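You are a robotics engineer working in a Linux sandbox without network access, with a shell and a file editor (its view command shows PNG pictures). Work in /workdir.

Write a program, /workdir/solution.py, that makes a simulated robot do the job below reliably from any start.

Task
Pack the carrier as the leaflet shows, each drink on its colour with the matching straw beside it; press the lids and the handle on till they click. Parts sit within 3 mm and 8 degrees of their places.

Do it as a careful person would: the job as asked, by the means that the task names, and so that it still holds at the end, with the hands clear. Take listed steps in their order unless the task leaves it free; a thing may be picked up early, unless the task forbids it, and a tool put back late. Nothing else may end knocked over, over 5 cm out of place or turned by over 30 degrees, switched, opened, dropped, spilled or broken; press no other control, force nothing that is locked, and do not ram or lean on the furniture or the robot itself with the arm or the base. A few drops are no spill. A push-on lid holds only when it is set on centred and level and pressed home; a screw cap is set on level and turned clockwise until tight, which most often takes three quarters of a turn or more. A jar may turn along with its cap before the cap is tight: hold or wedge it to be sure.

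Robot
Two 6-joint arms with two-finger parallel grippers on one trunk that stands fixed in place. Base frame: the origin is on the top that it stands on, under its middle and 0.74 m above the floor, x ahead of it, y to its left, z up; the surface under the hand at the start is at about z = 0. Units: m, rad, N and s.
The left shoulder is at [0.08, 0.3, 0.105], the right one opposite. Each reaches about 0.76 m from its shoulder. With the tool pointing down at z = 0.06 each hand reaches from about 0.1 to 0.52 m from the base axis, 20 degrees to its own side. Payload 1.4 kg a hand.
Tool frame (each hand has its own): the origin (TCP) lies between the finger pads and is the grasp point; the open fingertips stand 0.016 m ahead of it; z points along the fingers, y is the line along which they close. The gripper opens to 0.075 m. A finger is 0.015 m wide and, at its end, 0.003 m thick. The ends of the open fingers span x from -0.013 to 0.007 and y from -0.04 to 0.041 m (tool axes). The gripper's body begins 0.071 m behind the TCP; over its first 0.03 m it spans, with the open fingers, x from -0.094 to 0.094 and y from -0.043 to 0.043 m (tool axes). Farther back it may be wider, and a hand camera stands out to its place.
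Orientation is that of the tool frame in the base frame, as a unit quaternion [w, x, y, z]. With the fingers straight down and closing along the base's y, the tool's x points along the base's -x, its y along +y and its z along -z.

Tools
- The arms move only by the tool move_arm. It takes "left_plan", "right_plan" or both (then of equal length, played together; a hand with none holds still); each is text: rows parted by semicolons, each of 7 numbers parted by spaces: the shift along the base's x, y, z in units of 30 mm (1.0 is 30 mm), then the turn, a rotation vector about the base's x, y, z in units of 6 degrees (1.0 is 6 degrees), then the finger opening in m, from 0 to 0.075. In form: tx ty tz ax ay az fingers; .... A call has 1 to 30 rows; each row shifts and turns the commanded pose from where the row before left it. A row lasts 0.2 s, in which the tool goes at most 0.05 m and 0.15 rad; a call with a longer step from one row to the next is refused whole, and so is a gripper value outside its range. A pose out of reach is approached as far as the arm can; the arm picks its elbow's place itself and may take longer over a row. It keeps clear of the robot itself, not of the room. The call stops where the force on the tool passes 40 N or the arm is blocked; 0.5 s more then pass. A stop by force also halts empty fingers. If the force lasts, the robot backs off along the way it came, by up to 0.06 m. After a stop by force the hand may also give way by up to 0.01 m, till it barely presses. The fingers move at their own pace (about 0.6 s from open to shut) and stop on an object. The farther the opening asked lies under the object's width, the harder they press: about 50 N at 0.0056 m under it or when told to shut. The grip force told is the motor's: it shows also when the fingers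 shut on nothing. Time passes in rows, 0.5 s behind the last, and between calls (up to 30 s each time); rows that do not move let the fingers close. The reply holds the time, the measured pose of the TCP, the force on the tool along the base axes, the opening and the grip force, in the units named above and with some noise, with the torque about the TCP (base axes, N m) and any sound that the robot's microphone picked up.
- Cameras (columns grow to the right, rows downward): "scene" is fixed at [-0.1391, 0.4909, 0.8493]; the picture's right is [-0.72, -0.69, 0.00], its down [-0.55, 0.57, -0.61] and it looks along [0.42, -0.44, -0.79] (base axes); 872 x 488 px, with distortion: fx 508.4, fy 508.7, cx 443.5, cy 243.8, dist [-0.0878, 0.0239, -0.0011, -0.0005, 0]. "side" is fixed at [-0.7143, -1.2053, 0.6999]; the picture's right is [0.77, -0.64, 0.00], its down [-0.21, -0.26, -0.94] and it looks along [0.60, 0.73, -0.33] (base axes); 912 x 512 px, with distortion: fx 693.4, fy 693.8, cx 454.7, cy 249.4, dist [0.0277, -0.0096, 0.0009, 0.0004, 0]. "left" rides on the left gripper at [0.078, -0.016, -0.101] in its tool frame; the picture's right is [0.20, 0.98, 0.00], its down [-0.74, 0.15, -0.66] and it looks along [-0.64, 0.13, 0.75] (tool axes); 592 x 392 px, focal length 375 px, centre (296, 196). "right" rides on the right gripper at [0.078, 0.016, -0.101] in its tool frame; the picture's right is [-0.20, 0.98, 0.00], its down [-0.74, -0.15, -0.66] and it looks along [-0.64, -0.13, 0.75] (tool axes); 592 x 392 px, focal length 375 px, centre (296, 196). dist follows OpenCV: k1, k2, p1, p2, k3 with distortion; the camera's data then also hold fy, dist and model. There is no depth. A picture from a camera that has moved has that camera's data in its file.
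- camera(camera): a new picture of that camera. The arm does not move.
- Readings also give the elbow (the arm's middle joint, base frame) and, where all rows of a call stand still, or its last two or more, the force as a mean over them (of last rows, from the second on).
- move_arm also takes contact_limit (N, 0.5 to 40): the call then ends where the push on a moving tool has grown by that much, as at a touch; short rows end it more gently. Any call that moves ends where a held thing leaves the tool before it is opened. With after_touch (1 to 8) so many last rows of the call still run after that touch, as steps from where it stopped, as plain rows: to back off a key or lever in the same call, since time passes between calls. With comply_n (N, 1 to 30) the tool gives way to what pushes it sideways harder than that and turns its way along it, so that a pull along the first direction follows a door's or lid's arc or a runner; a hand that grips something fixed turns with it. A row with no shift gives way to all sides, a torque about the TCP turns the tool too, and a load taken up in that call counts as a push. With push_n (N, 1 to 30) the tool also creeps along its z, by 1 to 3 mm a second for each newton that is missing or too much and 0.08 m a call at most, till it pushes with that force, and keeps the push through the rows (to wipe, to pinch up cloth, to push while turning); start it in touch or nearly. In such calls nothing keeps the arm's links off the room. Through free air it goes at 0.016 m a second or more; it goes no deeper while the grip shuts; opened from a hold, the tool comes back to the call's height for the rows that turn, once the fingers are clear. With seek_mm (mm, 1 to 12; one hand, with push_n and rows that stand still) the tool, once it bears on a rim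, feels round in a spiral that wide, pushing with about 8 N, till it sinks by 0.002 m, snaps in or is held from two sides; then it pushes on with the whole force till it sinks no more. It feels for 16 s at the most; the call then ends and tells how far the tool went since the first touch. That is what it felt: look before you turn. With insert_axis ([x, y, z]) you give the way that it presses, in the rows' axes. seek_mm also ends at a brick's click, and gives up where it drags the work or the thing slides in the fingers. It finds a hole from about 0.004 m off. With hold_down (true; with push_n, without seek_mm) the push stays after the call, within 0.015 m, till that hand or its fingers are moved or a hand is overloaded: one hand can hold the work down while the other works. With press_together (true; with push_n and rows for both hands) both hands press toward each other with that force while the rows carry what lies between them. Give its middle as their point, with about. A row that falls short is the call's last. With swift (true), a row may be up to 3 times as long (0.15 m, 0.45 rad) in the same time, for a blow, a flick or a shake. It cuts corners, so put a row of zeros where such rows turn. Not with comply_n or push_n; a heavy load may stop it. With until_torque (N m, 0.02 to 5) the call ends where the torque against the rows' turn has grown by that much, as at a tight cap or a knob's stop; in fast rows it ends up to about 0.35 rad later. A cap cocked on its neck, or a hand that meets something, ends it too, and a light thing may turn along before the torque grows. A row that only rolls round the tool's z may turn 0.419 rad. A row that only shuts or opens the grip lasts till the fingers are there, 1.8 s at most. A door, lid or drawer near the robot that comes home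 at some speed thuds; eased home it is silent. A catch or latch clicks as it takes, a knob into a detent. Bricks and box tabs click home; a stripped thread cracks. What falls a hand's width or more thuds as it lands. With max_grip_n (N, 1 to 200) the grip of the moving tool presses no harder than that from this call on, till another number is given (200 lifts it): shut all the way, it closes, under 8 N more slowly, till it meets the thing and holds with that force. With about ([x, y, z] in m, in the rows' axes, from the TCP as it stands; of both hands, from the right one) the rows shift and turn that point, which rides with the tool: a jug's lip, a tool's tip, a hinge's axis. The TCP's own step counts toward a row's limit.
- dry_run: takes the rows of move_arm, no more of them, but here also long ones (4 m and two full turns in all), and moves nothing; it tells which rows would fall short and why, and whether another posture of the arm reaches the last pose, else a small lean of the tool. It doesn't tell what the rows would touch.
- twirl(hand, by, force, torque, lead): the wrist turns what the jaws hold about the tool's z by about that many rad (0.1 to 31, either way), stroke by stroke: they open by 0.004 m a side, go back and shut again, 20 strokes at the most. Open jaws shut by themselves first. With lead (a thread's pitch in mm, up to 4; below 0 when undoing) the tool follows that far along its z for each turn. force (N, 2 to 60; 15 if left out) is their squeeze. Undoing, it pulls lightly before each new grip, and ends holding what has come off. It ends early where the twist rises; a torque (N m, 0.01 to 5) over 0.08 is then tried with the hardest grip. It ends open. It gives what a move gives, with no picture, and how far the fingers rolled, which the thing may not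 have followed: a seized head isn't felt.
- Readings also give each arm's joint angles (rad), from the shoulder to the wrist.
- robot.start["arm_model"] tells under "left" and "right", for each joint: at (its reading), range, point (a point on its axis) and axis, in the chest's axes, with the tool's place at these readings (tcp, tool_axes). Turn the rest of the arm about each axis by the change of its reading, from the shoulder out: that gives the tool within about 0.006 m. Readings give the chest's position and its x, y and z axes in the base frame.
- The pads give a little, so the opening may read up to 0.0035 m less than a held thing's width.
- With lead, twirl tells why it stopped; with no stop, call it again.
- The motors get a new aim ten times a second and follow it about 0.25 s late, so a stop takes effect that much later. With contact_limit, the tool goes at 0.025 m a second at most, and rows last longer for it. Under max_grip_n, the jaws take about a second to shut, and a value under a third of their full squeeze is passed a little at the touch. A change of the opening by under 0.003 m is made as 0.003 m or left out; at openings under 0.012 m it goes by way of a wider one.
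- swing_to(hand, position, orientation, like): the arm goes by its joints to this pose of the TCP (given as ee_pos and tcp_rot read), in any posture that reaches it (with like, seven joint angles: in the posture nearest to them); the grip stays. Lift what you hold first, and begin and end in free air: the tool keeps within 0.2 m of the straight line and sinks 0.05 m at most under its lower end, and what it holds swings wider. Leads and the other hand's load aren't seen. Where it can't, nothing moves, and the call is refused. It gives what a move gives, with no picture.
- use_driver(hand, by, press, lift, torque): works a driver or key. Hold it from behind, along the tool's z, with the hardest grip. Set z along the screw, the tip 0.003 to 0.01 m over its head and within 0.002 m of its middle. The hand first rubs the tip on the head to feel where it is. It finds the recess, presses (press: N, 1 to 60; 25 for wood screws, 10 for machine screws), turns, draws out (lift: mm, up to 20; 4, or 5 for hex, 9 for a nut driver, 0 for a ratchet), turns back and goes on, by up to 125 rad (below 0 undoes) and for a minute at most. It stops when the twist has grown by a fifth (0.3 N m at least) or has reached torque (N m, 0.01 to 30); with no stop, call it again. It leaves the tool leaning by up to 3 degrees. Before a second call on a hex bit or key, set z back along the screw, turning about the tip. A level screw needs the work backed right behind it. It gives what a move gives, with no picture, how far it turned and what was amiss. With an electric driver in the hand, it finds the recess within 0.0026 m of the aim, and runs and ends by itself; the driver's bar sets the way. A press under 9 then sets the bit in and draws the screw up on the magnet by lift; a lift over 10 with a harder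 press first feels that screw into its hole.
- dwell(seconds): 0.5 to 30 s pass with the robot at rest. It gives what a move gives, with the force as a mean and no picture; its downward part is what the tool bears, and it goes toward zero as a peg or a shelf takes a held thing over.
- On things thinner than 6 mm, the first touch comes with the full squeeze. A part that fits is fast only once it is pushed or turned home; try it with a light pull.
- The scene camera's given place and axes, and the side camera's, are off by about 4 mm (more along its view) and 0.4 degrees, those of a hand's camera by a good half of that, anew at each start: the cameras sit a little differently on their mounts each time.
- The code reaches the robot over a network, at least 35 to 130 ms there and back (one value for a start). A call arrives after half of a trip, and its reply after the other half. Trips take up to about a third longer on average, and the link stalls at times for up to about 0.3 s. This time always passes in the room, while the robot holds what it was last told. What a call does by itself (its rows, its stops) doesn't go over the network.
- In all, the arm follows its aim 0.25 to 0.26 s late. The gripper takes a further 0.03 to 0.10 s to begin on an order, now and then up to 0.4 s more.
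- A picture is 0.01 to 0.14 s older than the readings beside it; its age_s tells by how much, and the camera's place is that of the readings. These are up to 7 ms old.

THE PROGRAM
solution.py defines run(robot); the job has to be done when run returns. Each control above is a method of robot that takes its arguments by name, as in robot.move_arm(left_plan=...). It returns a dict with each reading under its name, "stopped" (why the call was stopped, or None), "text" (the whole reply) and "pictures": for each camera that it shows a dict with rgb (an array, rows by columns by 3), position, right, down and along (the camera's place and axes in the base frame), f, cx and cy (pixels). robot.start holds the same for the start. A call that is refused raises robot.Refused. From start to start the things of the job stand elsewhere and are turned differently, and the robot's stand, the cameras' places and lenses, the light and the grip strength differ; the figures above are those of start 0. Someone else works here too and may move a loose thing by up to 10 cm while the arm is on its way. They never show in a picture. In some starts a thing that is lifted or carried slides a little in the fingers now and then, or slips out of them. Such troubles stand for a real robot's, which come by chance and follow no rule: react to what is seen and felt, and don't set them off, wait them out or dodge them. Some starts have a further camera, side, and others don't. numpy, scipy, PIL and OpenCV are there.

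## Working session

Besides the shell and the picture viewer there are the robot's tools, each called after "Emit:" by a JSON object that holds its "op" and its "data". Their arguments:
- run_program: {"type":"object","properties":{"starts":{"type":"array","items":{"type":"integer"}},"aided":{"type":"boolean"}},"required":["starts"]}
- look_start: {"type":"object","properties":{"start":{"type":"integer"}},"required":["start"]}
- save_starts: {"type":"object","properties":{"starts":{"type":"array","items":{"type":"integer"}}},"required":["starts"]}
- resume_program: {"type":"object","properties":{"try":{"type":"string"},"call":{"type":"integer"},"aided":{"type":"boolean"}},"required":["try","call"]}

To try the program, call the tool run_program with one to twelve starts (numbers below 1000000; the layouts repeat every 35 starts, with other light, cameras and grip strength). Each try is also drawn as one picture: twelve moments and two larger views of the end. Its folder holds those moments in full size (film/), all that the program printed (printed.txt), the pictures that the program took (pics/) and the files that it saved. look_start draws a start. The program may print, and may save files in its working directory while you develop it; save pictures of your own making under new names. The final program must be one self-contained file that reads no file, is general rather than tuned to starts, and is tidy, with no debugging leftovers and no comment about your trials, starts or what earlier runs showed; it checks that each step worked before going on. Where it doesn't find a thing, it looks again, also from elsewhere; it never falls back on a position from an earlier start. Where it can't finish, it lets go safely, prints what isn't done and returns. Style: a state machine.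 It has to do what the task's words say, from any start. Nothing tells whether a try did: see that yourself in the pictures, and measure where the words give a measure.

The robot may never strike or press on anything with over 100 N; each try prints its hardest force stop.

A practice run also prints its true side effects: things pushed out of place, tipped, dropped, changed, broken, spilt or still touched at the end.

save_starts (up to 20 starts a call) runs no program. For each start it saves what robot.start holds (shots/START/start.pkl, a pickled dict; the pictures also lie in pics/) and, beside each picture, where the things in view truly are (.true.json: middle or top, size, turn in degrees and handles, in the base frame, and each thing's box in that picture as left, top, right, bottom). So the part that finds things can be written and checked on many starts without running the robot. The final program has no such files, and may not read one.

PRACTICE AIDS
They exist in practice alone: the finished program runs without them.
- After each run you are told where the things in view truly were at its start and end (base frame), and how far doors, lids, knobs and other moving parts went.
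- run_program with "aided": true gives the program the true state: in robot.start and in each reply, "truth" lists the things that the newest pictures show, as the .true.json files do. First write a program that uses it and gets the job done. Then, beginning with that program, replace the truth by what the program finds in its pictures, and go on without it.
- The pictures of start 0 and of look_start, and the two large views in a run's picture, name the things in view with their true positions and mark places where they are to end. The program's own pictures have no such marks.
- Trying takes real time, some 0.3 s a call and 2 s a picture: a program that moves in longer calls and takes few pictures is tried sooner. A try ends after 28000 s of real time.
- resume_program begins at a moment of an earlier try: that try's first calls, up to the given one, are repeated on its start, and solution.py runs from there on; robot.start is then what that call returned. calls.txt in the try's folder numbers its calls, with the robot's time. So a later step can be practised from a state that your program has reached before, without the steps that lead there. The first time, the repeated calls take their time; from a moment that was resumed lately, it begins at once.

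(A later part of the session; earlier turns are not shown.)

```bash
cd /workdir && cat src/p5_belief.py
```

```text
# ---------------------------------------------------------------- what the robot believes

# For each arm the filter holds five groups of six numbers, given here as (mean, standard deviation).
OFFSET, SAG, WOBBLE, BASE, MOUNT = (np.arange(6) + 6 * k for k in range(5))
ARM_PRIOR = np.hstack([[np.zeros(6), [15, 12, 15, 45, 35, 40]],                  # joint offsets, mrad
                       [[0, 0.7, 0, 5, 8.5, -4], [0, 0.4, 1.2, 2, 2, 3]],        # sag, mrad per N m
                       [np.zeros(6), [0.8, 0.8, 0.8, 1.5, 1.5, 1.5]],            # joint errors that change with posture, mrad
                       [[6, 0, -3, 0, -15, 0], [8, 4, 4, 10, 8, 0]],             # the arm's base, mm and mrad
                       [np.zeros(6), [1.2, 1.2, 3.2, 4, 4, 4]]]) / 1000          # the camera's mount, mm and mrad
BACKLASH = np.array([-3.5, -0.9, 0, -0.5, -1, -1.3]) / 1000
FLAT_DEPTH = 3 * MM
LINK_RADII = np.array([0.05] * 3 + [0.042] * 7 + [0.036] * 8 + [0.04] * 4)


@dataclass(eq=False)
class Seat:
    """A place for a part: its pose in a host (None for the table), and how far the part goes down into it."""
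    host: object
    local: np.ndarray
    depth: float


@dataclass(eq=False)
class Thing:
    """A part. Its pose `local` is given in its parent: the table (None), an arm's tool or another part."""
    name: str
    kind: Kind
    slot: np.ndarray = None
    parent: object = None
    local: np.ndarray = None
    in_stand: bool = False
    seats: list = field(default_factory=list)    # where it may belong
    home: Seat = None                            # where it was first taken from
    sightings: int = 0
    missing: bool = False
    seen_at: int = -1
    vain_looks: int = 0

    @property
    def found(self):
        return self.sightings >= 2 and not self.missing or isinstance(self.parent, Arm)

    @property
    def solids(self):
        return self.kind.solids + self.kind.stand * self.in_stand


def link_spheres(q):
    """Centres of the spheres that cover an arm up to its hand."""
    _, axes, places = forward(q)
    root, shoulder, elbow, bend, swivel, _ = np.moveaxis(places, -2, 0)
    stretches = ((root - 0.08 * UP, root, 3), (shoulder, elbow, 7), (elbow, bend, 8), (bend, swivel + 0.04 * axes[..., 4, :], 3), (swivel, swivel, 1))
    return np.concatenate([np.linspace(*stretch, axis=-2) for stretch in stretches], -2)


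def hand_bodies(side, opening):
    """The hand's solids with their poses in the tool frame. Its own camera sees the first five."""
    slides = {sign: pose(sign * opening / 2 * Y_AXIS) for sign in FINGERS}
    return ([(solid, slides[sign]) for sign in FINGERS for solid in FINGERS[sign]] + [(solid, np.eye(4)) for solid in PALMS[side]]
            + [(HEELS[sign], slides[sign]) for sign in HEELS])


BALL = block((-36,) * 3, (36,) * 3, 35.9)
OPEN_FINGERS = Kind("fingers", [Solid(apply(where, solid.corners) / MM, "grey") for solid, where in hand_bodies("left", OPEN)[:4]])


class Belief:
    """An iterated Kalman filter over both arms' calibration and all parts' poses."""

    def __init__(self, arms, things):
        self.arms, self.things = arms, things
        self.carrier = next(thing for thing in things if thing.kind is CARRIER)
        self.slots = {arm: np.arange(30) + 30 * k for k, arm in enumerate(arms)}
        for k, thing in enumerate(things):
            thing.slot = np.arange(6) + 30 * len(arms) + 6 * k
        self.state, deviations = np.c_[np.tile(ARM_PRIOR, len(arms)), np.zeros((2, 6 * len(things)))]
        self.covariance = np.diag(deviations ** 2)
        self.last_joints = {arm: arm.q for arm in arms}
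        self.carrier_views = dict.fromkeys(arms, 0)
        self.finger_views = dict.fromkeys(arms, 0)
        self.empty_stands = []
        self.looks = 0
        self.heed = []      # parts that are checked for small shifts in every picture

    def part(self, arm, group):
        return self.state[self.slots[arm][group]]

    def joint_error(self, arm, q):
        return self.part(arm, OFFSET) + self.part(arm, WOBBLE) + self.part(arm, SAG) * weight_torque(q)

    def joints(self, arm):
        """The arm's true joint angles."""
        return arm.q + self.joint_error(arm, arm.q) + BACKLASH * np.tanh((arm.aim - arm.q) / 0.004)

    def readings(self, arm, q):
        """What the arm reads at true joint angles."""
        return q - self.joint_error(arm, q - self.joint_error(arm, q))

    def base(self, arm):
        return pose(arm.base) @ step(self.part(arm, BASE))

    def where(self, node):
        """The pose of the table (None), an arm's tool, a seat or a part."""
        if isinstance(node, Seat):
            return self.where(node.host) @ node.local
        if isinstance(node, Arm):
            return self.base(node) @ forward(self.joints(node))[0]
        return np.eye(4) if node is None else self.where(node.parent) @ node.local @ step(self.state[node.slot])

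    def camera(self, arm):
        return self.where(arm) @ arm.mount @ step(self.part(arm, MOUNT))

    def rates(self, node):
        """The twist, in the table's frame, that each number of the state gives a node."""
        if isinstance(node, Thing):
            result = self.rates(node.parent)
            result[:, node.slot] = step_rates(self.where(node.parent) @ node.local, self.state[node.slot])
            return result
        result = np.zeros((6, len(self.state)))
        if node is not None:
            _, axes, places = forward(self.joints(node))
            screws = adjoint(self.base(node)) @ np.c_[np.cross(places, axes), axes].T
            result[:, self.slots[node][:24]] = np.c_[screws, screws * weight_torque(node.q), screws, step_rates(pose(node.base), self.part(node, BASE))]
        return result

    def relative(self, arm, node):
        """A node's pose in an arm's camera, and how the state moves it there."""
        where, camera = self.where(node), self.camera(arm)
        rates = self.rates(node) - self.rates(arm)
        rates[:, self.slots[arm][MOUNT]] -= step_rates(self.where(arm) @ arm.mount, self.part(arm, MOUNT))
        return inverse(camera) @ where, adjoint(inverse(where)) @ rates

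    def doubt(self, thing, other):
        """Standard deviations of a part's pose relative to another node, in the part's own frame."""
        rates = adjoint(inverse(self.where(thing))) @ (self.rates(thing) - self.rates(other))
        return np.sqrt(np.diag(rates @ self.covariance @ rates.T).clip(0))

    def put(self, thing, parent, local, covariance):
        thing.parent, thing.local, thing.missing = parent, local, False
        self.state[thing.slot] = self.covariance[thing.slot] = self.covariance[:, thing.slot] = 0
        self.loosen(thing, covariance)

    def loosen(self, thing, covariance):
        self.covariance[np.ix_(thing.slot, thing.slot)] += covariance

    def take(self, thing, arm, grip):
        """Makes a part ride on a tool whose pads have just centred it and turned it square."""
        local = inverse(self.where(arm)) @ self.where(thing)
        across = unit(local[1, :3] * ([1, 1, 0] if thing.kind.round and not grip.axis[2] else grip.axis ** 2))
        point = apply(local, np.multiply([grip.point], MM))[0]
        local = pose(point * [1, 0, 1]) @ pose(turn=np.cross(local[:3, :3] @ across, Y_AXIS)) @ pose(-point) @ local
        to_part = adjoint(inverse(local))
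        self.put(thing, arm, local, to_part @ spread((1.0, 0.4, 1.0), (0.6, 1.2, 0.6)) @ to_part.T)

    def lose(self, thing):
        """Notes that a part has fallen, somewhere under where it was."""
        self.put(thing, None, pose(self.where(thing)[:3, 3] * [1, 1, 0]), spread(30, 0))
        thing.missing = True

    def leave_stand(self, thing):
        if thing.home is None:
            thing.home = Seat(None, self.where(thing), thing.kind.depth if thing.in_stand else FLAT_DEPTH)
        self.empty_stands += [(solid, self.where(thing)) for solid in thing.kind.stand * thing.in_stand]
        thing.in_stand = False

    def give(self, thing, seat):
        """Leaves a part that has been let go in a seat."""
        turn = inverse(self.where(seat)) @ self.where(thing)
        self.put(thing, seat.host, seat.local @ about(UP, np.pi * (turn[0, 0] < 0)), self.seat_play(thing) * (1 if seat.host else 9))

    @staticmethod
    def seat_play(thing):
        return spread((0.7, 0.7, 0.3), (0.4, 0.4, 0 if thing.kind.round else 0.5))

    def offset(self, thing, seat):
        """How a part lies off a seat: sideways, upward and tilted."""
        here, there = self.where(thing), self.where(seat)
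        shift = here[:3, 3] - there[:3, 3]
        return norm(shift[:2]), shift[2], np.arccos(min(1, here[:3, 2] @ there[:3, 2]))

    def known(self):
        return [thing for thing in self.things if thing.local is not None]

    def bodies(self, without=(), eye=None):
        """Everything that can hide something, as (solid, pose)."""
        result = list(self.empty_stands)
        for thing in self.known():
            if thing not in without and not (thing.missing and thing.parent is None):
                where = self.where(thing)
                result += [(solid, where) for solid in thing.solids]
        for arm in self.arms:
            if arm not in without:
                tool = self.where(arm)
                result += [(solid, tool @ where) for solid, where in hand_bodies(arm.side, arm.opening)[:5 if arm is eye else None]]
                if arm is not eye:
                    result += [(BALL, where) for where in self.base(arm) @ pose(link_spheres(self.joints(arm)))]
        return result

    def slacks(self, thing):
        """The ways in which a part may have been shifted unnoticed: a covariance, and the support under which it is tried."""
        if isinstance(thing.parent, Arm):
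            to_part, upward = adjoint(inverse(thing.local)), np.r_[self.where(thing)[2, :3], 0, 0, 0]
            sliding, turning = np.outer(upward, upward) * (12 * MM) ** 2, to_part @ spread((3.5, 0.7, 3.5), (1.5, 6, 1.5)) @ to_part.T
            return [(sliding + 0.06 * turning, np.inf), (turning, np.inf), (sliding + 6 * turning, 0.7)]
        if thing.parent is not None:
            slack = spread((2, 2, 4), (4, 4, 0 if thing.kind.round else 3))
            return [(slack, 0.7), (9 * slack, 0.6)]
        to_part = adjoint(pose(turn=-twist_of(thing.local)[3:]))
        tilt = 1.0 if thing.in_stand else 0.0
        slack = to_part @ spread((5, 5, 0), (tilt, tilt, 2 if thing.kind is CARRIER else 0 if thing.kind.round else 6)) @ to_part.T
        return [(slack, np.inf if thing in self.heed else 0.75), (9 * slack, 0.7)]

    def fit(self, view, arm, thing, bodies, slack=0):
        expected, rates = self.relative(arm, thing)
        covariance = rates @ self.covariance @ rates.T + PICTURE_NOISE + slack
        return match(view, thing.solids, thing.kind.rims, expected, covariance, bodies, rough=thing is not self.carrier)

    def evidence(self, arm, thing, found, slack):
        """The log likelihood of a match, but for a constant, if the part may have shifted by `slack`."""
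        expected, rates = self.relative(arm, thing)
        covariance = rates @ self.covariance @ rates.T + slack
        pull = found.pull + found.information @ twist_of(inverse(expected) @ found.where)
        blend = np.eye(6) + found.information @ covariance
        return 0.5 * pull @ covariance @ np.linalg.solve(blend, pull) - 0.5 * np.linalg.slogdet(blend)[1]

    def absorb(self, arm, node, found):
        """Takes a match into the state."""
        start = self.state.copy()
        for _ in range(3):
            expected, rates = self.relative(arm, node)
            pull = found.pull + found.information @ (twist_of(inverse(expected) @ found.where) + rates @ (self.state - start))
            gain = self.covariance @ rates.T @ inverse(np.eye(6) + found.information @ rates @ self.covariance @ rates.T)
            self.state = start + gain @ pull
        self.covariance -= gain @ found.information @ rates @ self.covariance
        self.covariance = (self.covariance + self.covariance.T) / 2

    def travel(self, arm):
        """Forgets the posture-bound joint errors as far as the arm has moved."""
        keep = np.exp(-np.abs(arm.q - self.last_joints[arm]).max() / 0.5 - 0.03)
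        slots = self.slots[arm][WOBBLE]
        self.last_joints[arm] = arm.q
        self.state[slots] *= keep
        self.covariance[slots] *= keep
        self.covariance[:, slots] *= keep
        self.covariance[slots, slots] += (1 - keep ** 2) * ARM_PRIOR[1, WOBBLE] ** 2

    def sight_fingers(self, view, arm):
        expected, rates = self.relative(arm, arm)
        palm = [(PALMS[arm.side][0], expected)]
        found = match(view, OPEN_FINGERS.solids, {}, expected, rates @ self.covariance @ rates.T + PICTURE_NOISE, palm)
        if found and found.support > 0.55:
            self.absorb(arm, arm, found)
            self.finger_views[arm] += 1

    def seen_from(self, arm, without):
        to_camera = inverse(self.camera(arm))
        return [(solid, to_camera @ where) for solid, where in self.bodies(without, arm)]

    def sees(self, arm, view, points):
        """Which points of the table's frame the picture just taken shows well."""
        points = apply(inverse(self.camera(arm)), points)
        return view.shows(points, 30) & (norm(points, axis=1) < 0.5) & ~hidden(points, self.seen_from(arm, self.things), 8 * MM)

    def sight(self, view, arm, thing):
        """Checks a known part against a picture."""
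        anchor = apply(inverse(self.camera(arm)) @ self.where(thing), thing.kind.solids[0].skin)
        if not view.shows(anchor, -30).any() or anchor[:, 2].min() > 0.65:
            return
        bodies = self.seen_from(arm, [thing])
        found = unshifted = self.fit(view, arm, thing, bodies)
        if found is None:
            return
        checked, shift = thing in self.heed or thing.parent is None, 0
        for slack, tried_under in self.slacks(thing) * checked:
            shifted = found.support < tried_under and self.fit(view, arm, thing, bodies, slack)
            if shifted and shifted.merit > 10 and shifted.support > max(0.78, unshifted.support - 0.02 if found is unshifted else found.support + 0.04):
                gain = self.evidence(arm, thing, shifted, slack) - self.evidence(arm, thing, shifted, 0)
                if gain > max(3, 9 - 40 * (shifted.support - unshifted.support)):
                    found, shift = shifted, slack
        self.loosen(thing, shift)
        if found.support > 0.68 if thing.found else convincing(view, thing.kind, found, bodies):
            self.absorb(arm, thing, found)
            self.count_sighting(arm, thing)
        elif checked and found.count > 40 and found.support < (0.75 if not thing.found else 0.45 if thing.parent else 0.55):
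            thing.missing = not isinstance(thing.parent, Arm)

    def count_sighting(self, arm, thing):
        thing.sightings, thing.missing, thing.seen_at = thing.sightings + 1, False, self.looks
        self.carrier_views[arm] += thing is self.carrier

    def guesses(self, view, arm, thing, riders):
        """Where a picture suggests that a part is, as (parent, pose in it, covariance before the match, covariance after it)."""
        for seat in thing.seats * (thing.home is not None):
            if seat.host.found and not any(other.parent is seat.host and seat in other.seats for other in self.things if other is not thing):
                yield seat.host, seat.local, 4 * self.seat_play(thing), 4 * self.seat_play(thing)
        taken = np.zeros(view.size[::-1], np.float32)
        for solid, where in self.seen_from(arm, riders + [self.carrier]):
            corners = apply(where, solid.corners)
            if corners[:, 2].min() > 0.01:
                cv2.fillConvexPoly(taken, cv2.convexHull(np.rint(view.project(corners)).astype(np.int32)), 1.0)
        loose = thing is not self.carrier
        tilt = 2.2 if thing.kind.stand else 0.3 * loose
        turn = 6 if thing is self.carrier else 0 if thing.kind.round else 13
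        height = (2 if thing.sightings else 0.7) * loose
        for guess in likely_poses(view, self.camera(arm), thing.kind, [pose(TRAY * MM * UP * loose)], taken):
            yield None, guess, spread((14, 14, height), (tilt, tilt, turn)), spread((26, 26, height), (tilt, tilt, 2 * turn))

    def search(self, view, arm, thing):
        """Looks all over a picture for a part whose place isn't known."""
        riders = [other for other in self.known() if other is thing or self.rides_on(other, thing)]
        bodies = self.seen_from(arm, riders)
        before = thing.parent, thing.local, thing.in_stand, thing.missing, self.state.copy(), self.covariance.copy()
        best, best_merit = None, 9
        for parent, local, narrow, wide in list(self.guesses(view, arm, thing, riders)):
            self.put(thing, parent, local, narrow)
            thing.in_stand = bool(thing.kind.stand) and thing.home is None
            found = self.fit(view, arm, thing, bodies)
            if found and found.merit > best_merit and convincing(view, thing.kind, found, bodies):
                best, best_merit = (parent, local, wide, found), found.merit
        if best:
            self.put(thing, *best[:3])
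            self.absorb(arm, thing, best[3])
            thing.sightings = 0
            self.count_sighting(arm, thing)
        else:
            thing.parent, thing.local, thing.in_stand, thing.missing, self.state, self.covariance = before

    def rides_on(self, thing, other):
        return isinstance(thing.parent, Thing) and (thing.parent is other or self.rides_on(thing.parent, other))

    def look(self, arm):
        """Takes a picture with an arm's camera and learns all it can from it."""
        view = View(arm.shoot())
        self.looks += 1
        self.travel(arm)
        if arm.opening > OPEN - 0.5 * MM and self.finger_views[arm] < 3:
            self.sight_fingers(view, arm)
        if self.carrier.local is not None:
            self.sight(view, arm, self.carrier)
        if self.carrier.local is None or self.carrier.missing:
            self.search(view, arm, self.carrier)
        if self.carrier_views[arm]:
            for thing in self.known():
                if thing is not self.carrier:
                    self.sight(view, arm, thing)
            for thing in self.things:
                if thing is not self.carrier and (thing.local is None or thing.missing):
                    self.search(view, arm, thing)
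        return view
```

```bash
cd /workdir && cat src/p6_plan.py src/p7_pilot.py
```

```text
# ---------------------------------------------------------------- planning

LEAFLET_FOOT, LEAFLET_LEAN, BACK_WALL = 0.515, 30 * DEG, 0.70
TALLEST = 0.16
JOINT_WEIGHTS = np.array([0.35, 0.35, 0.35, 0.2, 0.2, 0.12])
BACK_OFF, JAW_ROOM = 0.06, 0.02
PARKED = {"left": np.array([55, -20, 95, 45, 0, 0]) * DEG, "right": np.array([-55, -20, 95, 45, 0, 0]) * DEG}


def room_gap(points):
    """Distance from the leaflet, which leans behind the work, and from the wall."""
    x, z = points[..., 0], points[..., 2]
    return np.minimum((LEAFLET_FOOT - x) * np.cos(LEAFLET_LEAN) + z * np.sin(LEAFLET_LEAN), BACK_WALL - x)


def spheres(centres, radii):
    """Points on the skin of spheres."""
    ways = unit(BALL.skin[::3])
    return (centres[:, None] + np.reshape(radii, (-1, 1, 1)) * ways).reshape(-1, 3)


class Space:
    """What one arm has to keep clear of, as things stand; an arm that is ignored counts as parked. On its ways it also keeps over `floor`."""

    def __init__(self, belief, arm, opening, held=None, ignore=(), floor=0.0):
        self.belief, self.arm, self.floor = belief, arm, floor
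        self.base = belief.base(arm)
        self.limits = arm.limits + belief.part(arm, OFFSET)
        self.bodies = hand_bodies(arm.side, opening)
        self.held = None if held is None else inverse(belief.where(arm)) @ belief.where(held)
        self.max_tilt = held.kind.max_tilt if held else np.pi
        if held:
            self.bodies += [(solid, self.held) for solid in held.kind.solids]
        corners = [apply(local, solid.corners[::len(solid.corners) // 30 + 1]) for solid, local in self.bodies]
        self.corners = np.vstack(corners)
        self.table = np.repeat([0.02 if solid in PALMS[arm.side] else TRAY * MM for solid, _ in self.bodies], [len(part) for part in corners])
        large = [spheres(np.linspace((0, 0, 0), (0, 0, 0.6), 25), 0.04), spheres(np.linspace(arm.base - 0.08 * UP, arm.base + 0.04 * UP, 4), 0.055)]
        small = [apply(where, solid.skin) for solid, where in belief.empty_stands]
        for thing in belief.known():
            if thing is not held and thing.parent is not arm:
                solids = thing.kind.stand * thing.in_stand if thing in ignore else thing.solids
                small += [apply(belief.where(thing), solid.skin) for solid in solids]
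        for other in belief.arms:
            if other is not arm:
                q = PARKED[other.side] if other in ignore else belief.joints(other)
                large.append(spheres(apply(belief.base(other), link_spheres(q)), LINK_RADII + 0.02))
                large += [apply(belief.base(other) @ forward(q)[0] @ where, solid.skin + 0.02 * unit(solid.skin - solid.middle))
                          for solid, where in hand_bodies(other.side, other.opening)]
        small, large = np.vstack([np.zeros((1, 3)), *small]), np.vstack(large)
        points = np.vstack([small[thinned(small, 7 * MM)], large[thinned(large, 20 * MM)]])
        self.obstacles = cKDTree(points[points[:, 2] > 0.012])

    def joints(self, tools):
        return backward(inverse(self.base) @ tools)

    def tools(self, q):
        return self.base @ forward(q)[0]

    def play(self, q):
        """Distance from the nearest joint limit; negative out of reach."""
        return np.nan_to_num(np.minimum(q - self.limits[0], self.limits[1] - q).min(-1), nan=-1.0)

    def height(self, q):
        """The height of the lowest point of the hand and its load."""
        return apply(self.tools(q), self.corners)[..., 2].min(-1)

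    def clearance(self, q, far=0.025):
        """Distance from the nearest obstacle, up to `far`, for a list of postures."""
        if len(q) > 200:
            return np.concatenate([self.clearance(q[k:k + 200], far) for k in range(0, len(q), 200)])
        tools, links = self.tools(q), apply(self.base, link_spheres(q))[:, 7:]
        gaps = self.obstacles.query(links, distance_upper_bound=LINK_RADII.max() + far)[0]
        result = (np.minimum(np.minimum(gaps, room_gap(links)), links[..., 2]) - LINK_RADII[7:]).min(1, initial=far)
        corners = apply(tools, self.corners)
        result = np.minimum(result, np.minimum(corners[..., 2] - self.table, room_gap(corners)).min(1))
        for solid, local in self.bodies:
            where = tools @ local
            middles = cKDTree(apply(where, solid.middle[None])[:, 0])
            pairs = middles.sparse_distance_matrix(self.obstacles, solid.radius + far, output_type="ndarray")
            rows = pairs["i"]
            points = np.einsum("ni,nij->nj", self.obstacles.data[pairs["j"]] - where[rows, :3, 3], where[rows, :3, :3])
            near = (np.abs(points - solid.middle) < np.ptp(solid.corners, axis=0) / 2 + far).all(1)
            np.minimum.at(result, rows[near], solid.gap(points[near]))
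        return result

    def effort(self, tools, least=2.5 * MM):
        """The cost of passing through poses (..., stage, 4, 4); infinite where one is out of reach or too tight."""
        q = self.joints(tools)
        play = self.play(q).min(-1)
        usable = play > 0.05
        gap = np.full(play.shape, -1.0)
        if usable.any():
            gap[usable] = self.clearance(q[usable].reshape(-1, 6), 0.016).reshape(usable.sum(), -1).min(1)
        strain = np.nan_to_num(0.3 * q[..., 0, 4] ** 2 + 0.08 * q[..., 0, 5] ** 2 + 2 * (0.9 - q[..., 2].min(-1)).clip(0) ** 2)
        return np.where(gap > least, 3 * (1 - gap / 0.016).clip(0) ** 2 + 2 * (1 - play / 0.2).clip(0) ** 2 + strain, np.inf)

    def levelled(self, q):
        """The postures, changed where need be so that the held part isn't tilted too far."""
        if self.held is None:
            return q
        parts = self.tools(q) @ self.held
        excess = (np.arccos(parts[:, 2, 2].clip(-1, 1)) - 0.6 * self.max_tilt).clip(0)
        parts[:, :3, :3] = pose(turn=unit(np.cross(parts[:, :3, 2], UP)) * excess[:, None])[:, :3, :3] @ parts[:, :3, :3]
        return self.joints(parts @ inverse(self.held))

    def route(self, start, goal):
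        """Via points from one posture to another, with as wide a margin as can be found; None if there is no way."""
        if self.play(goal) < 0 or self.clearance(goal[None])[0] < 0:
            return None
        for margin, rounds in ((0.022, 4), (0.014, 5), (0.008, 8)):
            via = Road(self, np.array([start, goal]), margin).search(rounds)
            if via is not None:
                return via
        return None

    def viewpoints(self, targets, weights, distances, shuns=None):
        """Postures from which the camera sees much of the weighted target points, best first."""
        count, weights = 12000, weights / weights.sum()
        aims = targets[RANDOM.choice(len(targets), count, p=weights)]
        height, bearing = RANDOM.uniform(20 * DEG, 88 * DEG, count), RANDOM.uniform(0, 2 * np.pi, count)
        along = -np.c_[np.cos(height) * np.cos(bearing), np.cos(height) * np.sin(bearing), np.sin(height)]
        right = unit(np.cross(along, RANDOM.normal(size=(count, 3))))
        cameras = frame(right, np.cross(along, right), along, aims - along * RANDOM.uniform(*distances, (count, 1))) @ about(X_AXIS, -12 * DEG)
        q = self.joints(cameras @ inverse(self.arm.mount))
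        usable = np.nonzero((self.play(q) > 0.1) & (np.abs(q[:, 4]) < 1.0) & (np.abs(q[:, 0]) < 1.7))[0]
        usable = usable[self.height(q[usable]) > self.floor + 0.02][:600]
        if not len(usable):
            return []
        usable = usable[self.clearance(q[usable]) > 0.024]
        q, cameras = q[usable], cameras[usable]
        seen = apply(inverse(cameras), targets)
        across, down = np.moveaxis(seen[..., :2] / seen[..., 2:].clip(0.01), -1, 0)
        framed = (np.abs(across) < 0.7) & (down > -0.45) & ((down < -0.17) | (np.abs(across) < 0.2) & (down < 0.3))
        framed &= norm(seen, axis=2) < 1.3 * distances[1]
        worth = 1 / (1 + norm((q - self.belief.joints(self.arm)) * JOINT_WEIGHTS, axis=1))
        if shuns is not None:
            worth *= 0.3 + norm(np.cross(unit(targets.mean(0) - cameras[:, :3, 3]), shuns), axis=1) ** 2
        best = np.argsort(-(framed @ weights) * worth)[:25]
        bodies = self.belief.bodies([self.arm])
        shown = np.array([(framed[k] & ~hidden(targets + 0.02 * unit(cameras[k, :3, 3] - targets), bodies, 0.0, eye=cameras[k, :3, 3])) @ weights
                          for k in best])
        return [(shown[k] * worth[best[k]], q[best[k]]) for k in np.argsort(-shown * worth[best]) if shown[k] > 0]


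def joint_distance(a, b):
    return norm((a - b) * JOINT_WEIGHTS, axis=-1)


class Road:
    """The search for a way between two postures: a tree grows from each end, mostly upward, until the two can be joined.
    The margin shrinks near an end that is itself tighter."""

    def __init__(self, space, ends, margin):
        self.space, self.ends, self.margin = space, ends, margin
        self.end_tools, self.end_gaps, self.end_heights = space.tools(ends), space.clearance(ends), space.height(ends)
        self.least_upright = -1.0
        if space.held is not None:
            tilt = np.arccos((self.end_tools @ space.held)[:, 2, 2].clip(-1, 1)).max()
            self.least_upright = np.cos(min(np.pi, max(space.max_tilt, tilt + 3 * DEG)))

    def free(self, q):
        tools = self.space.tools(q)
        away = norm(tools[:, None, :3, 3] - self.end_tools[:, :3, 3], axis=2) + 0.05 * norm(q[:, None] - self.ends, axis=2)
        needed = np.minimum(self.margin, (self.end_gaps - 2 * MM + 5 * self.margin * away).min(1))
        upright = self.space.held is None or (tools @ self.space.held)[:, 2, 2] >= self.least_upright
        high = self.space.height(q) >= np.minimum(self.space.floor, (self.end_heights - 3 * MM + 0.4 * away).min(1))
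        return upright & high & (self.space.clearance(q, self.margin) >= needed)

    def open(self, starts, stops):
        """Which straight ways are free; checked ever more finely while they still seem so."""
        result, pieces = np.ones(len(starts), bool), joint_distance(starts, stops) / 0.009
        for count in 2 ** np.arange(1, 9):
            rows = np.nonzero(result & (pieces > count / 2))[0]
            if len(rows):
                q = starts[rows, None] + (np.arange(1, count, 2) / count)[:, None] * (stops - starts)[rows, None]
                result[rows] = self.free(q.reshape(-1, 6)).reshape(len(rows), -1).all(1)
        return result

    def grow(self, paths, aim):
        """Adds paths that go one step farther than those there are."""
        parents = [paths[k] for k in RANDOM.integers(len(paths), size=150) * (RANDOM.random(150) < 0.8)]
        tips = np.array([path[-1] for path in parents])
        size, lift, share = RANDOM.random((3, len(tips), 1))
        q = tips + size * (RANDOM.normal(size=tips.shape) * 0.03 / JOINT_WEIGHTS - 0.6 * lift * np.eye(6)[1] + share ** 3 * (aim - tips))
        q = self.space.levelled(q)
        rows = np.nonzero(self.space.play(q) > min(0.04, self.space.play(self.ends).min()))[0]
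        rows = rows[self.free(q[rows])][:40] if len(rows) else rows
        paths += [np.vstack([parents[k], q[k]]) for k in rows[self.open(tips[rows], q[rows])]]

    def search(self, rounds):
        trees, tried = [[end[None]] for end in self.ends], np.zeros((1, 1), bool)
        for _ in range(rounds):
            out, back = (np.array([path[-1] for path in paths]) for paths in trees)
            costs = [np.array([(joint_distance(path[1:], path[:-1]) + 0.02).sum() for path in paths]) for paths in trees]
            totals = np.add.outer(*costs) + joint_distance(out[:, None], back)
            tried = np.pad(tried, [(0, len(out) - tried.shape[0]), (0, len(back) - tried.shape[1])])
            order = np.argsort(totals, axis=None)
            order = order[~tried.flat[order]]
            order = order[np.unique((np.linspace(0, 1, 120) ** 2 * (len(order) - 1)).astype(int))] if len(order) else order
            for first in range(0, len(order), 15):
                a, b = np.unravel_index(order[first:first + 15], totals.shape)
                tried[a, b] = True
                for k in np.nonzero(self.open(out[a], back[b]))[0]:
                    return self.shortened(np.vstack([trees[0][a[k]], trees[1][b[k]][::-1]]))
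            for paths, aim in zip(trees, self.ends[::-1]):
                self.grow(paths, aim)
        return None

    def shortened(self, path):
        """The via points that can't be left out."""
        via, here = [], 0
        while here < len(path) - 1:
            ahead = path[here + 2:]
            here += 1 + np.nonzero(np.r_[True, self.open(np.broadcast_to(path[here], ahead.shape), ahead)])[0][-1]
            via.append(path[here])
        return np.array(via)


def holds(kind):
    """All ways to hold a part: (tool pose in the part, grip, cost)."""
    result = []
    for grip, sign, angle in itertools.product(kind.grips, (1,) if kind.round else (1, -1), np.arange(-180, 180, 7.5) * DEG):
        y = sign * grip.axis
        z = -UP if abs(y[2]) < 0.5 else X_AXIS
        tool = frame(np.cross(y, z), y, z, np.multiply(grip.point, MM)) @ about(Y_AXIS, -angle)
        gap = min(solid.gap(apply(inverse(tool @ where), kind.skin)).min() for solid, where in hand_bodies("left", jaw_room(grip)))
        if gap > 0.5 * MM and tool[2, 2] < 0.2:
            lean = np.arccos(-tool[2, 2])
            result.append((tool, grip, grip.cost + (lean / kind.easy_lean) ** 2 * (2 if tool[2, 0] > 0 else 1)))
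    return result


def jaw_room(grip):
    """The opening with which the fingers go round a part."""
    return min(OPEN, grip.width * MM + JAW_ROOM)


def spins(kind):
    return about(UP, np.arange(0, 360, 15 if kind.round else 180) * DEG)


def lift_height(thing):
    return 0.02 + (thing.kind.depth if thing.kind.stand or isinstance(thing.parent, Thing) else 0.005)


def pick_stages(tools, lift):
    """The poses that a hand passes through to take a part at the tool poses given."""
    return np.stack([tools, tools @ pose(-BACK_OFF * UP), tools @ pose(-BACK_OFF / 2 * UP), pose(lift * UP) @ tools], -3)


@dataclass
class Plan:
    """Who takes a part, how (the tool's pose in the part's frame) and where to."""
    arm: Arm
    hold: np.ndarray
    grip: Grip
    goal: Seat


def free_spots(belief, thing):
    """Poses in which a part could stand on a tray, among the places that other parts have left."""
    places = np.array([other.home.local[:3, 3] for other in belief.things if other.home and not other.kind.stand]).reshape(-1, 3)
    first, second = np.nonzero(np.triu(norm(places[:, None] - places, axis=2) < 0.14))
    places = (places[first] + places[second]) / 2
    if not len(places):
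        return np.zeros((0, 4, 4))
    turns = about(UP, np.arange(0, 180, 180 if thing.kind.round else 15) * DEG)
    spots = (pose(places[thinned(places, 0.02)])[:, None] @ turns).reshape(-1, 4, 4)
    on_tray = cKDTree(places[:, :2]).query(apply(spots, thing.kind.foot)[..., :2])[0].max(1) < 0.034
    others = Space(belief, belief.arms[0], OPEN, ignore=[thing, *belief.arms]).obstacles
    return spots[on_tray & (others.query(apply(spots, thing.kind.skin))[0].min(1) > 0.02)]


def best_plan(belief, thing, seat, whim=0.0):
    """The best way to bring a part to its seat, or to a spot from which a better grip can; None if there is none.
    `whim` varies the choice."""
    kind = thing.kind
    choices = [(arm, *hold) for arm in belief.arms for hold in holds(kind)]
    tools, dislike = (np.array([choice[column] for choice in choices]) for column in (1, 3))
    dislike = dislike + whim * RANDOM.random(len(choices))

    def efforts(poses, wanted, lift, room):
        result = np.full((len(choices), len(poses)), np.inf)
        for arm, grip in itertools.product(belief.arms, kind.grips):
            rows = wanted & [choice[0] is arm and choice[2] is grip for choice in choices]
            if rows.any():
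                space = Space(belief, arm, min(OPEN, grip.width * MM + room), ignore=[thing, *belief.arms])
                result[rows] = space.effort(pick_stages(poses @ tools[rows, None], lift))
        return result

    everyone = np.ones(len(choices), bool)
    turns = spins(kind) if kind.round else np.eye(4)[None]
    picks = efforts(belief.where(thing) @ turns, everyone, lift_height(thing), JAW_ROOM)
    takes = dislike + picks.min(1)
    puts = efforts(belief.where(seat) @ spins(kind), everyone, kind.depth + 0.015, JAW_ROOM / 2).min(1)
    totals, goals = (takes + puts)[:, None], [seat]
    detour, pardon = (30, 0) if kind.stand else (1.5, 0.7)     # a part that needs a stand is set down only if it must be
    spots = free_spots(belief, thing) if totals.min() > detour + 1 and thing.parent is None else []
    if len(spots):
        relays = efforts((spots[:, None] @ spins(kind)).reshape(-1, 4, 4), np.isfinite(takes) | np.isfinite(puts), lift_height(thing), JAW_ROOM)
        relays = relays.reshape(len(choices), len(spots), -1).min(2)
        totals = np.c_[totals, detour + (takes - pardon * dislike)[:, None] + relays + ((dislike + puts)[:, None] + relays).min(0)]
        goals += [Seat(None, spot, FLAT_DEPTH) for spot in spots]
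    if not np.isfinite(totals).any():
        return None
    row, column = np.unravel_index(totals.argmin(), totals.shape)
    return Plan(choices[row][0], turns[picks[row].argmin()] @ tools[row], choices[row][2], goals[column])


# ---------------------------------------------------------------- moving by the belief

FAST, LADEN, SLOW = 0.16, 0.11, 0.04
LANDING_NOISE = np.array([2.0, 2.5, 3.0, 3.0, 2.5, 2.5]) / 1000
SMALLEST_STEP = np.array([4, 4, 8, 6, 4, 4]) / 1000
JOINT_SETS = np.array(list(itertools.product((0, 1), repeat=6)))[1:]


def best_joint_steps(rates, error):
    """The joint steps that leave the least error, given that a joint can't step finely and lands roughly."""
    designs = rates * JOINT_SETS[:, None]
    steps = np.linalg.solve(designs.swapaxes(1, 2) @ designs + np.eye(6) / 0.03 ** 2, (error @ designs)[..., None])[..., 0]
    steps = np.sign(steps) * np.maximum(np.abs(steps), SMALLEST_STEP) * JOINT_SETS
    costs = ((steps @ rates.T - error) ** 2).sum(1) + JOINT_SETS @ (norm(rates, axis=0) * LANDING_NOISE) ** 2
    return steps[costs.argmin()]


class Pilot:
    """Moves the arms to true poses, as far as the belief knows them."""

    def __init__(self, belief):
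        self.belief = belief
        self.floor = TALLEST      # ways are kept over this height

    def load(self, arm):
        return next((thing for thing in self.belief.things if thing.parent is arm), None)

    def space(self, arm):
        return Space(self.belief, arm, arm.opening, self.load(arm), floor=self.floor)

    def travel(self, arm, goal):
        """Goes to a posture round all obstacles. False if there is no way."""
        route = self.space(arm).route(self.belief.joints(arm), goal)
        for posture in [] if route is None else route:
            arm.follow([self.belief.readings(arm, posture)], LADEN if self.load(arm) else FAST)
        return route is not None

    def slide(self, arm, tool, speed=SLOW):
        """Moves the tool in a straight line to a pose, or as far as it reaches."""
        start = self.belief.where(arm)
        tools = start @ step(np.linspace(0, 1, 7)[1:, None] * twist_of(inverse(start) @ tool))
        path = backward(inverse(self.belief.base(arm)) @ tools)
        path = path[np.isfinite(path).all(1)]
        if len(path):
            arm.follow(self.belief.readings(arm, path), speed)

    def ease(self, arm, shift):
        """Shifts the tool by so much, or as far as the room round it doesn't get tighter."""
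        space = self.space(arm)
        q = space.joints(pose(np.linspace(0, 1, 25)[:, None] * shift) @ self.belief.where(arm))
        q = q[np.logical_and.accumulate(np.isfinite(q).all(1))]
        if len(q):
            gaps = space.clearance(q)
            self.slide(arm, space.tools(q[np.logical_and.accumulate(gaps >= min(gaps[0] - 3 * MM, 2 * MM))][-1]))

    def levers(self, arm, point):
        """How each joint shifts a point of the tool and turns the tool, in the table's axes."""
        at = apply(self.belief.where(arm), np.array([point]))[0]
        return adjoint(pose(-at)) @ self.belief.rates(arm)[:, self.belief.slots[arm][OFFSET]]

    def dip(self, arm, point, depth):
        """Lowers a point of the tool by the shoulder alone. The other joints stay stuck, so it doesn't wander sideways."""
        arm.follow([arm.q - depth / self.levers(arm, point)[2, 1] * np.eye(6)[1]], SLOW / 2)

    def before_dip(self, arm, tool, point, depth):
        """The pose from which a dip of that depth ends at the tool pose given."""
        at, lever = pose(apply(tool, np.array([point]))[0]), self.levers(arm, point)[:, 1]
        return at @ step(depth * lever / lever[2]) @ inverse(at) @ tool

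    def error(self, arm, tool, point):
        """The shift of a point of the tool and the turn, in the table's axes, that lead to a pose."""
        now = self.belief.where(arm)
        return np.r_[((tool - now) @ [*point, 1])[:3], twist_of(tool @ inverse(now))[3:]]

    def settle(self, arm, tool, point, scale, tries=8):
        """Creeps until the error, multiplied by the matrix `scale`, is under one. Returns what is left of it."""
        for attempt in range(tries + 1):
            error = scale @ self.error(arm, tool, point)
            if norm(error) < 1 + 0.06 * attempt or attempt == tries:
                return norm(error)
            arm.creep(best_joint_steps(scale @ self.levers(arm, point), error))

    def strain(self, arm, point, force):
        """How far the joints' aims have to lead for a point of the tool to bear on something with a force (N, table's axes)."""
        return force @ self.levers(arm, point)[:3] / STIFFNESS

    def park(self, arm):
        return np.abs(self.belief.joints(arm) - PARKED[arm.side]).max() < 0.15 or self.travel(arm, PARKED[arm.side])

    def inspect(self, arms, targets, distances, weights=None, shuns=None):
        """Has the best placed of the arms look at the target points. Returns that arm and its picture, or None."""
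        weights = np.ones(len(targets)) if weights is None else weights
        choices = [(share, arm, q) for arm in arms for share, q in self.space(arm).viewpoints(targets, weights, distances, shuns)[:3]]
        for _, arm, q in sorted(choices, key=lambda choice: -choice[0]):
            if self.travel(arm, q):
                return arm, self.belief.look(arm)
        return None
```

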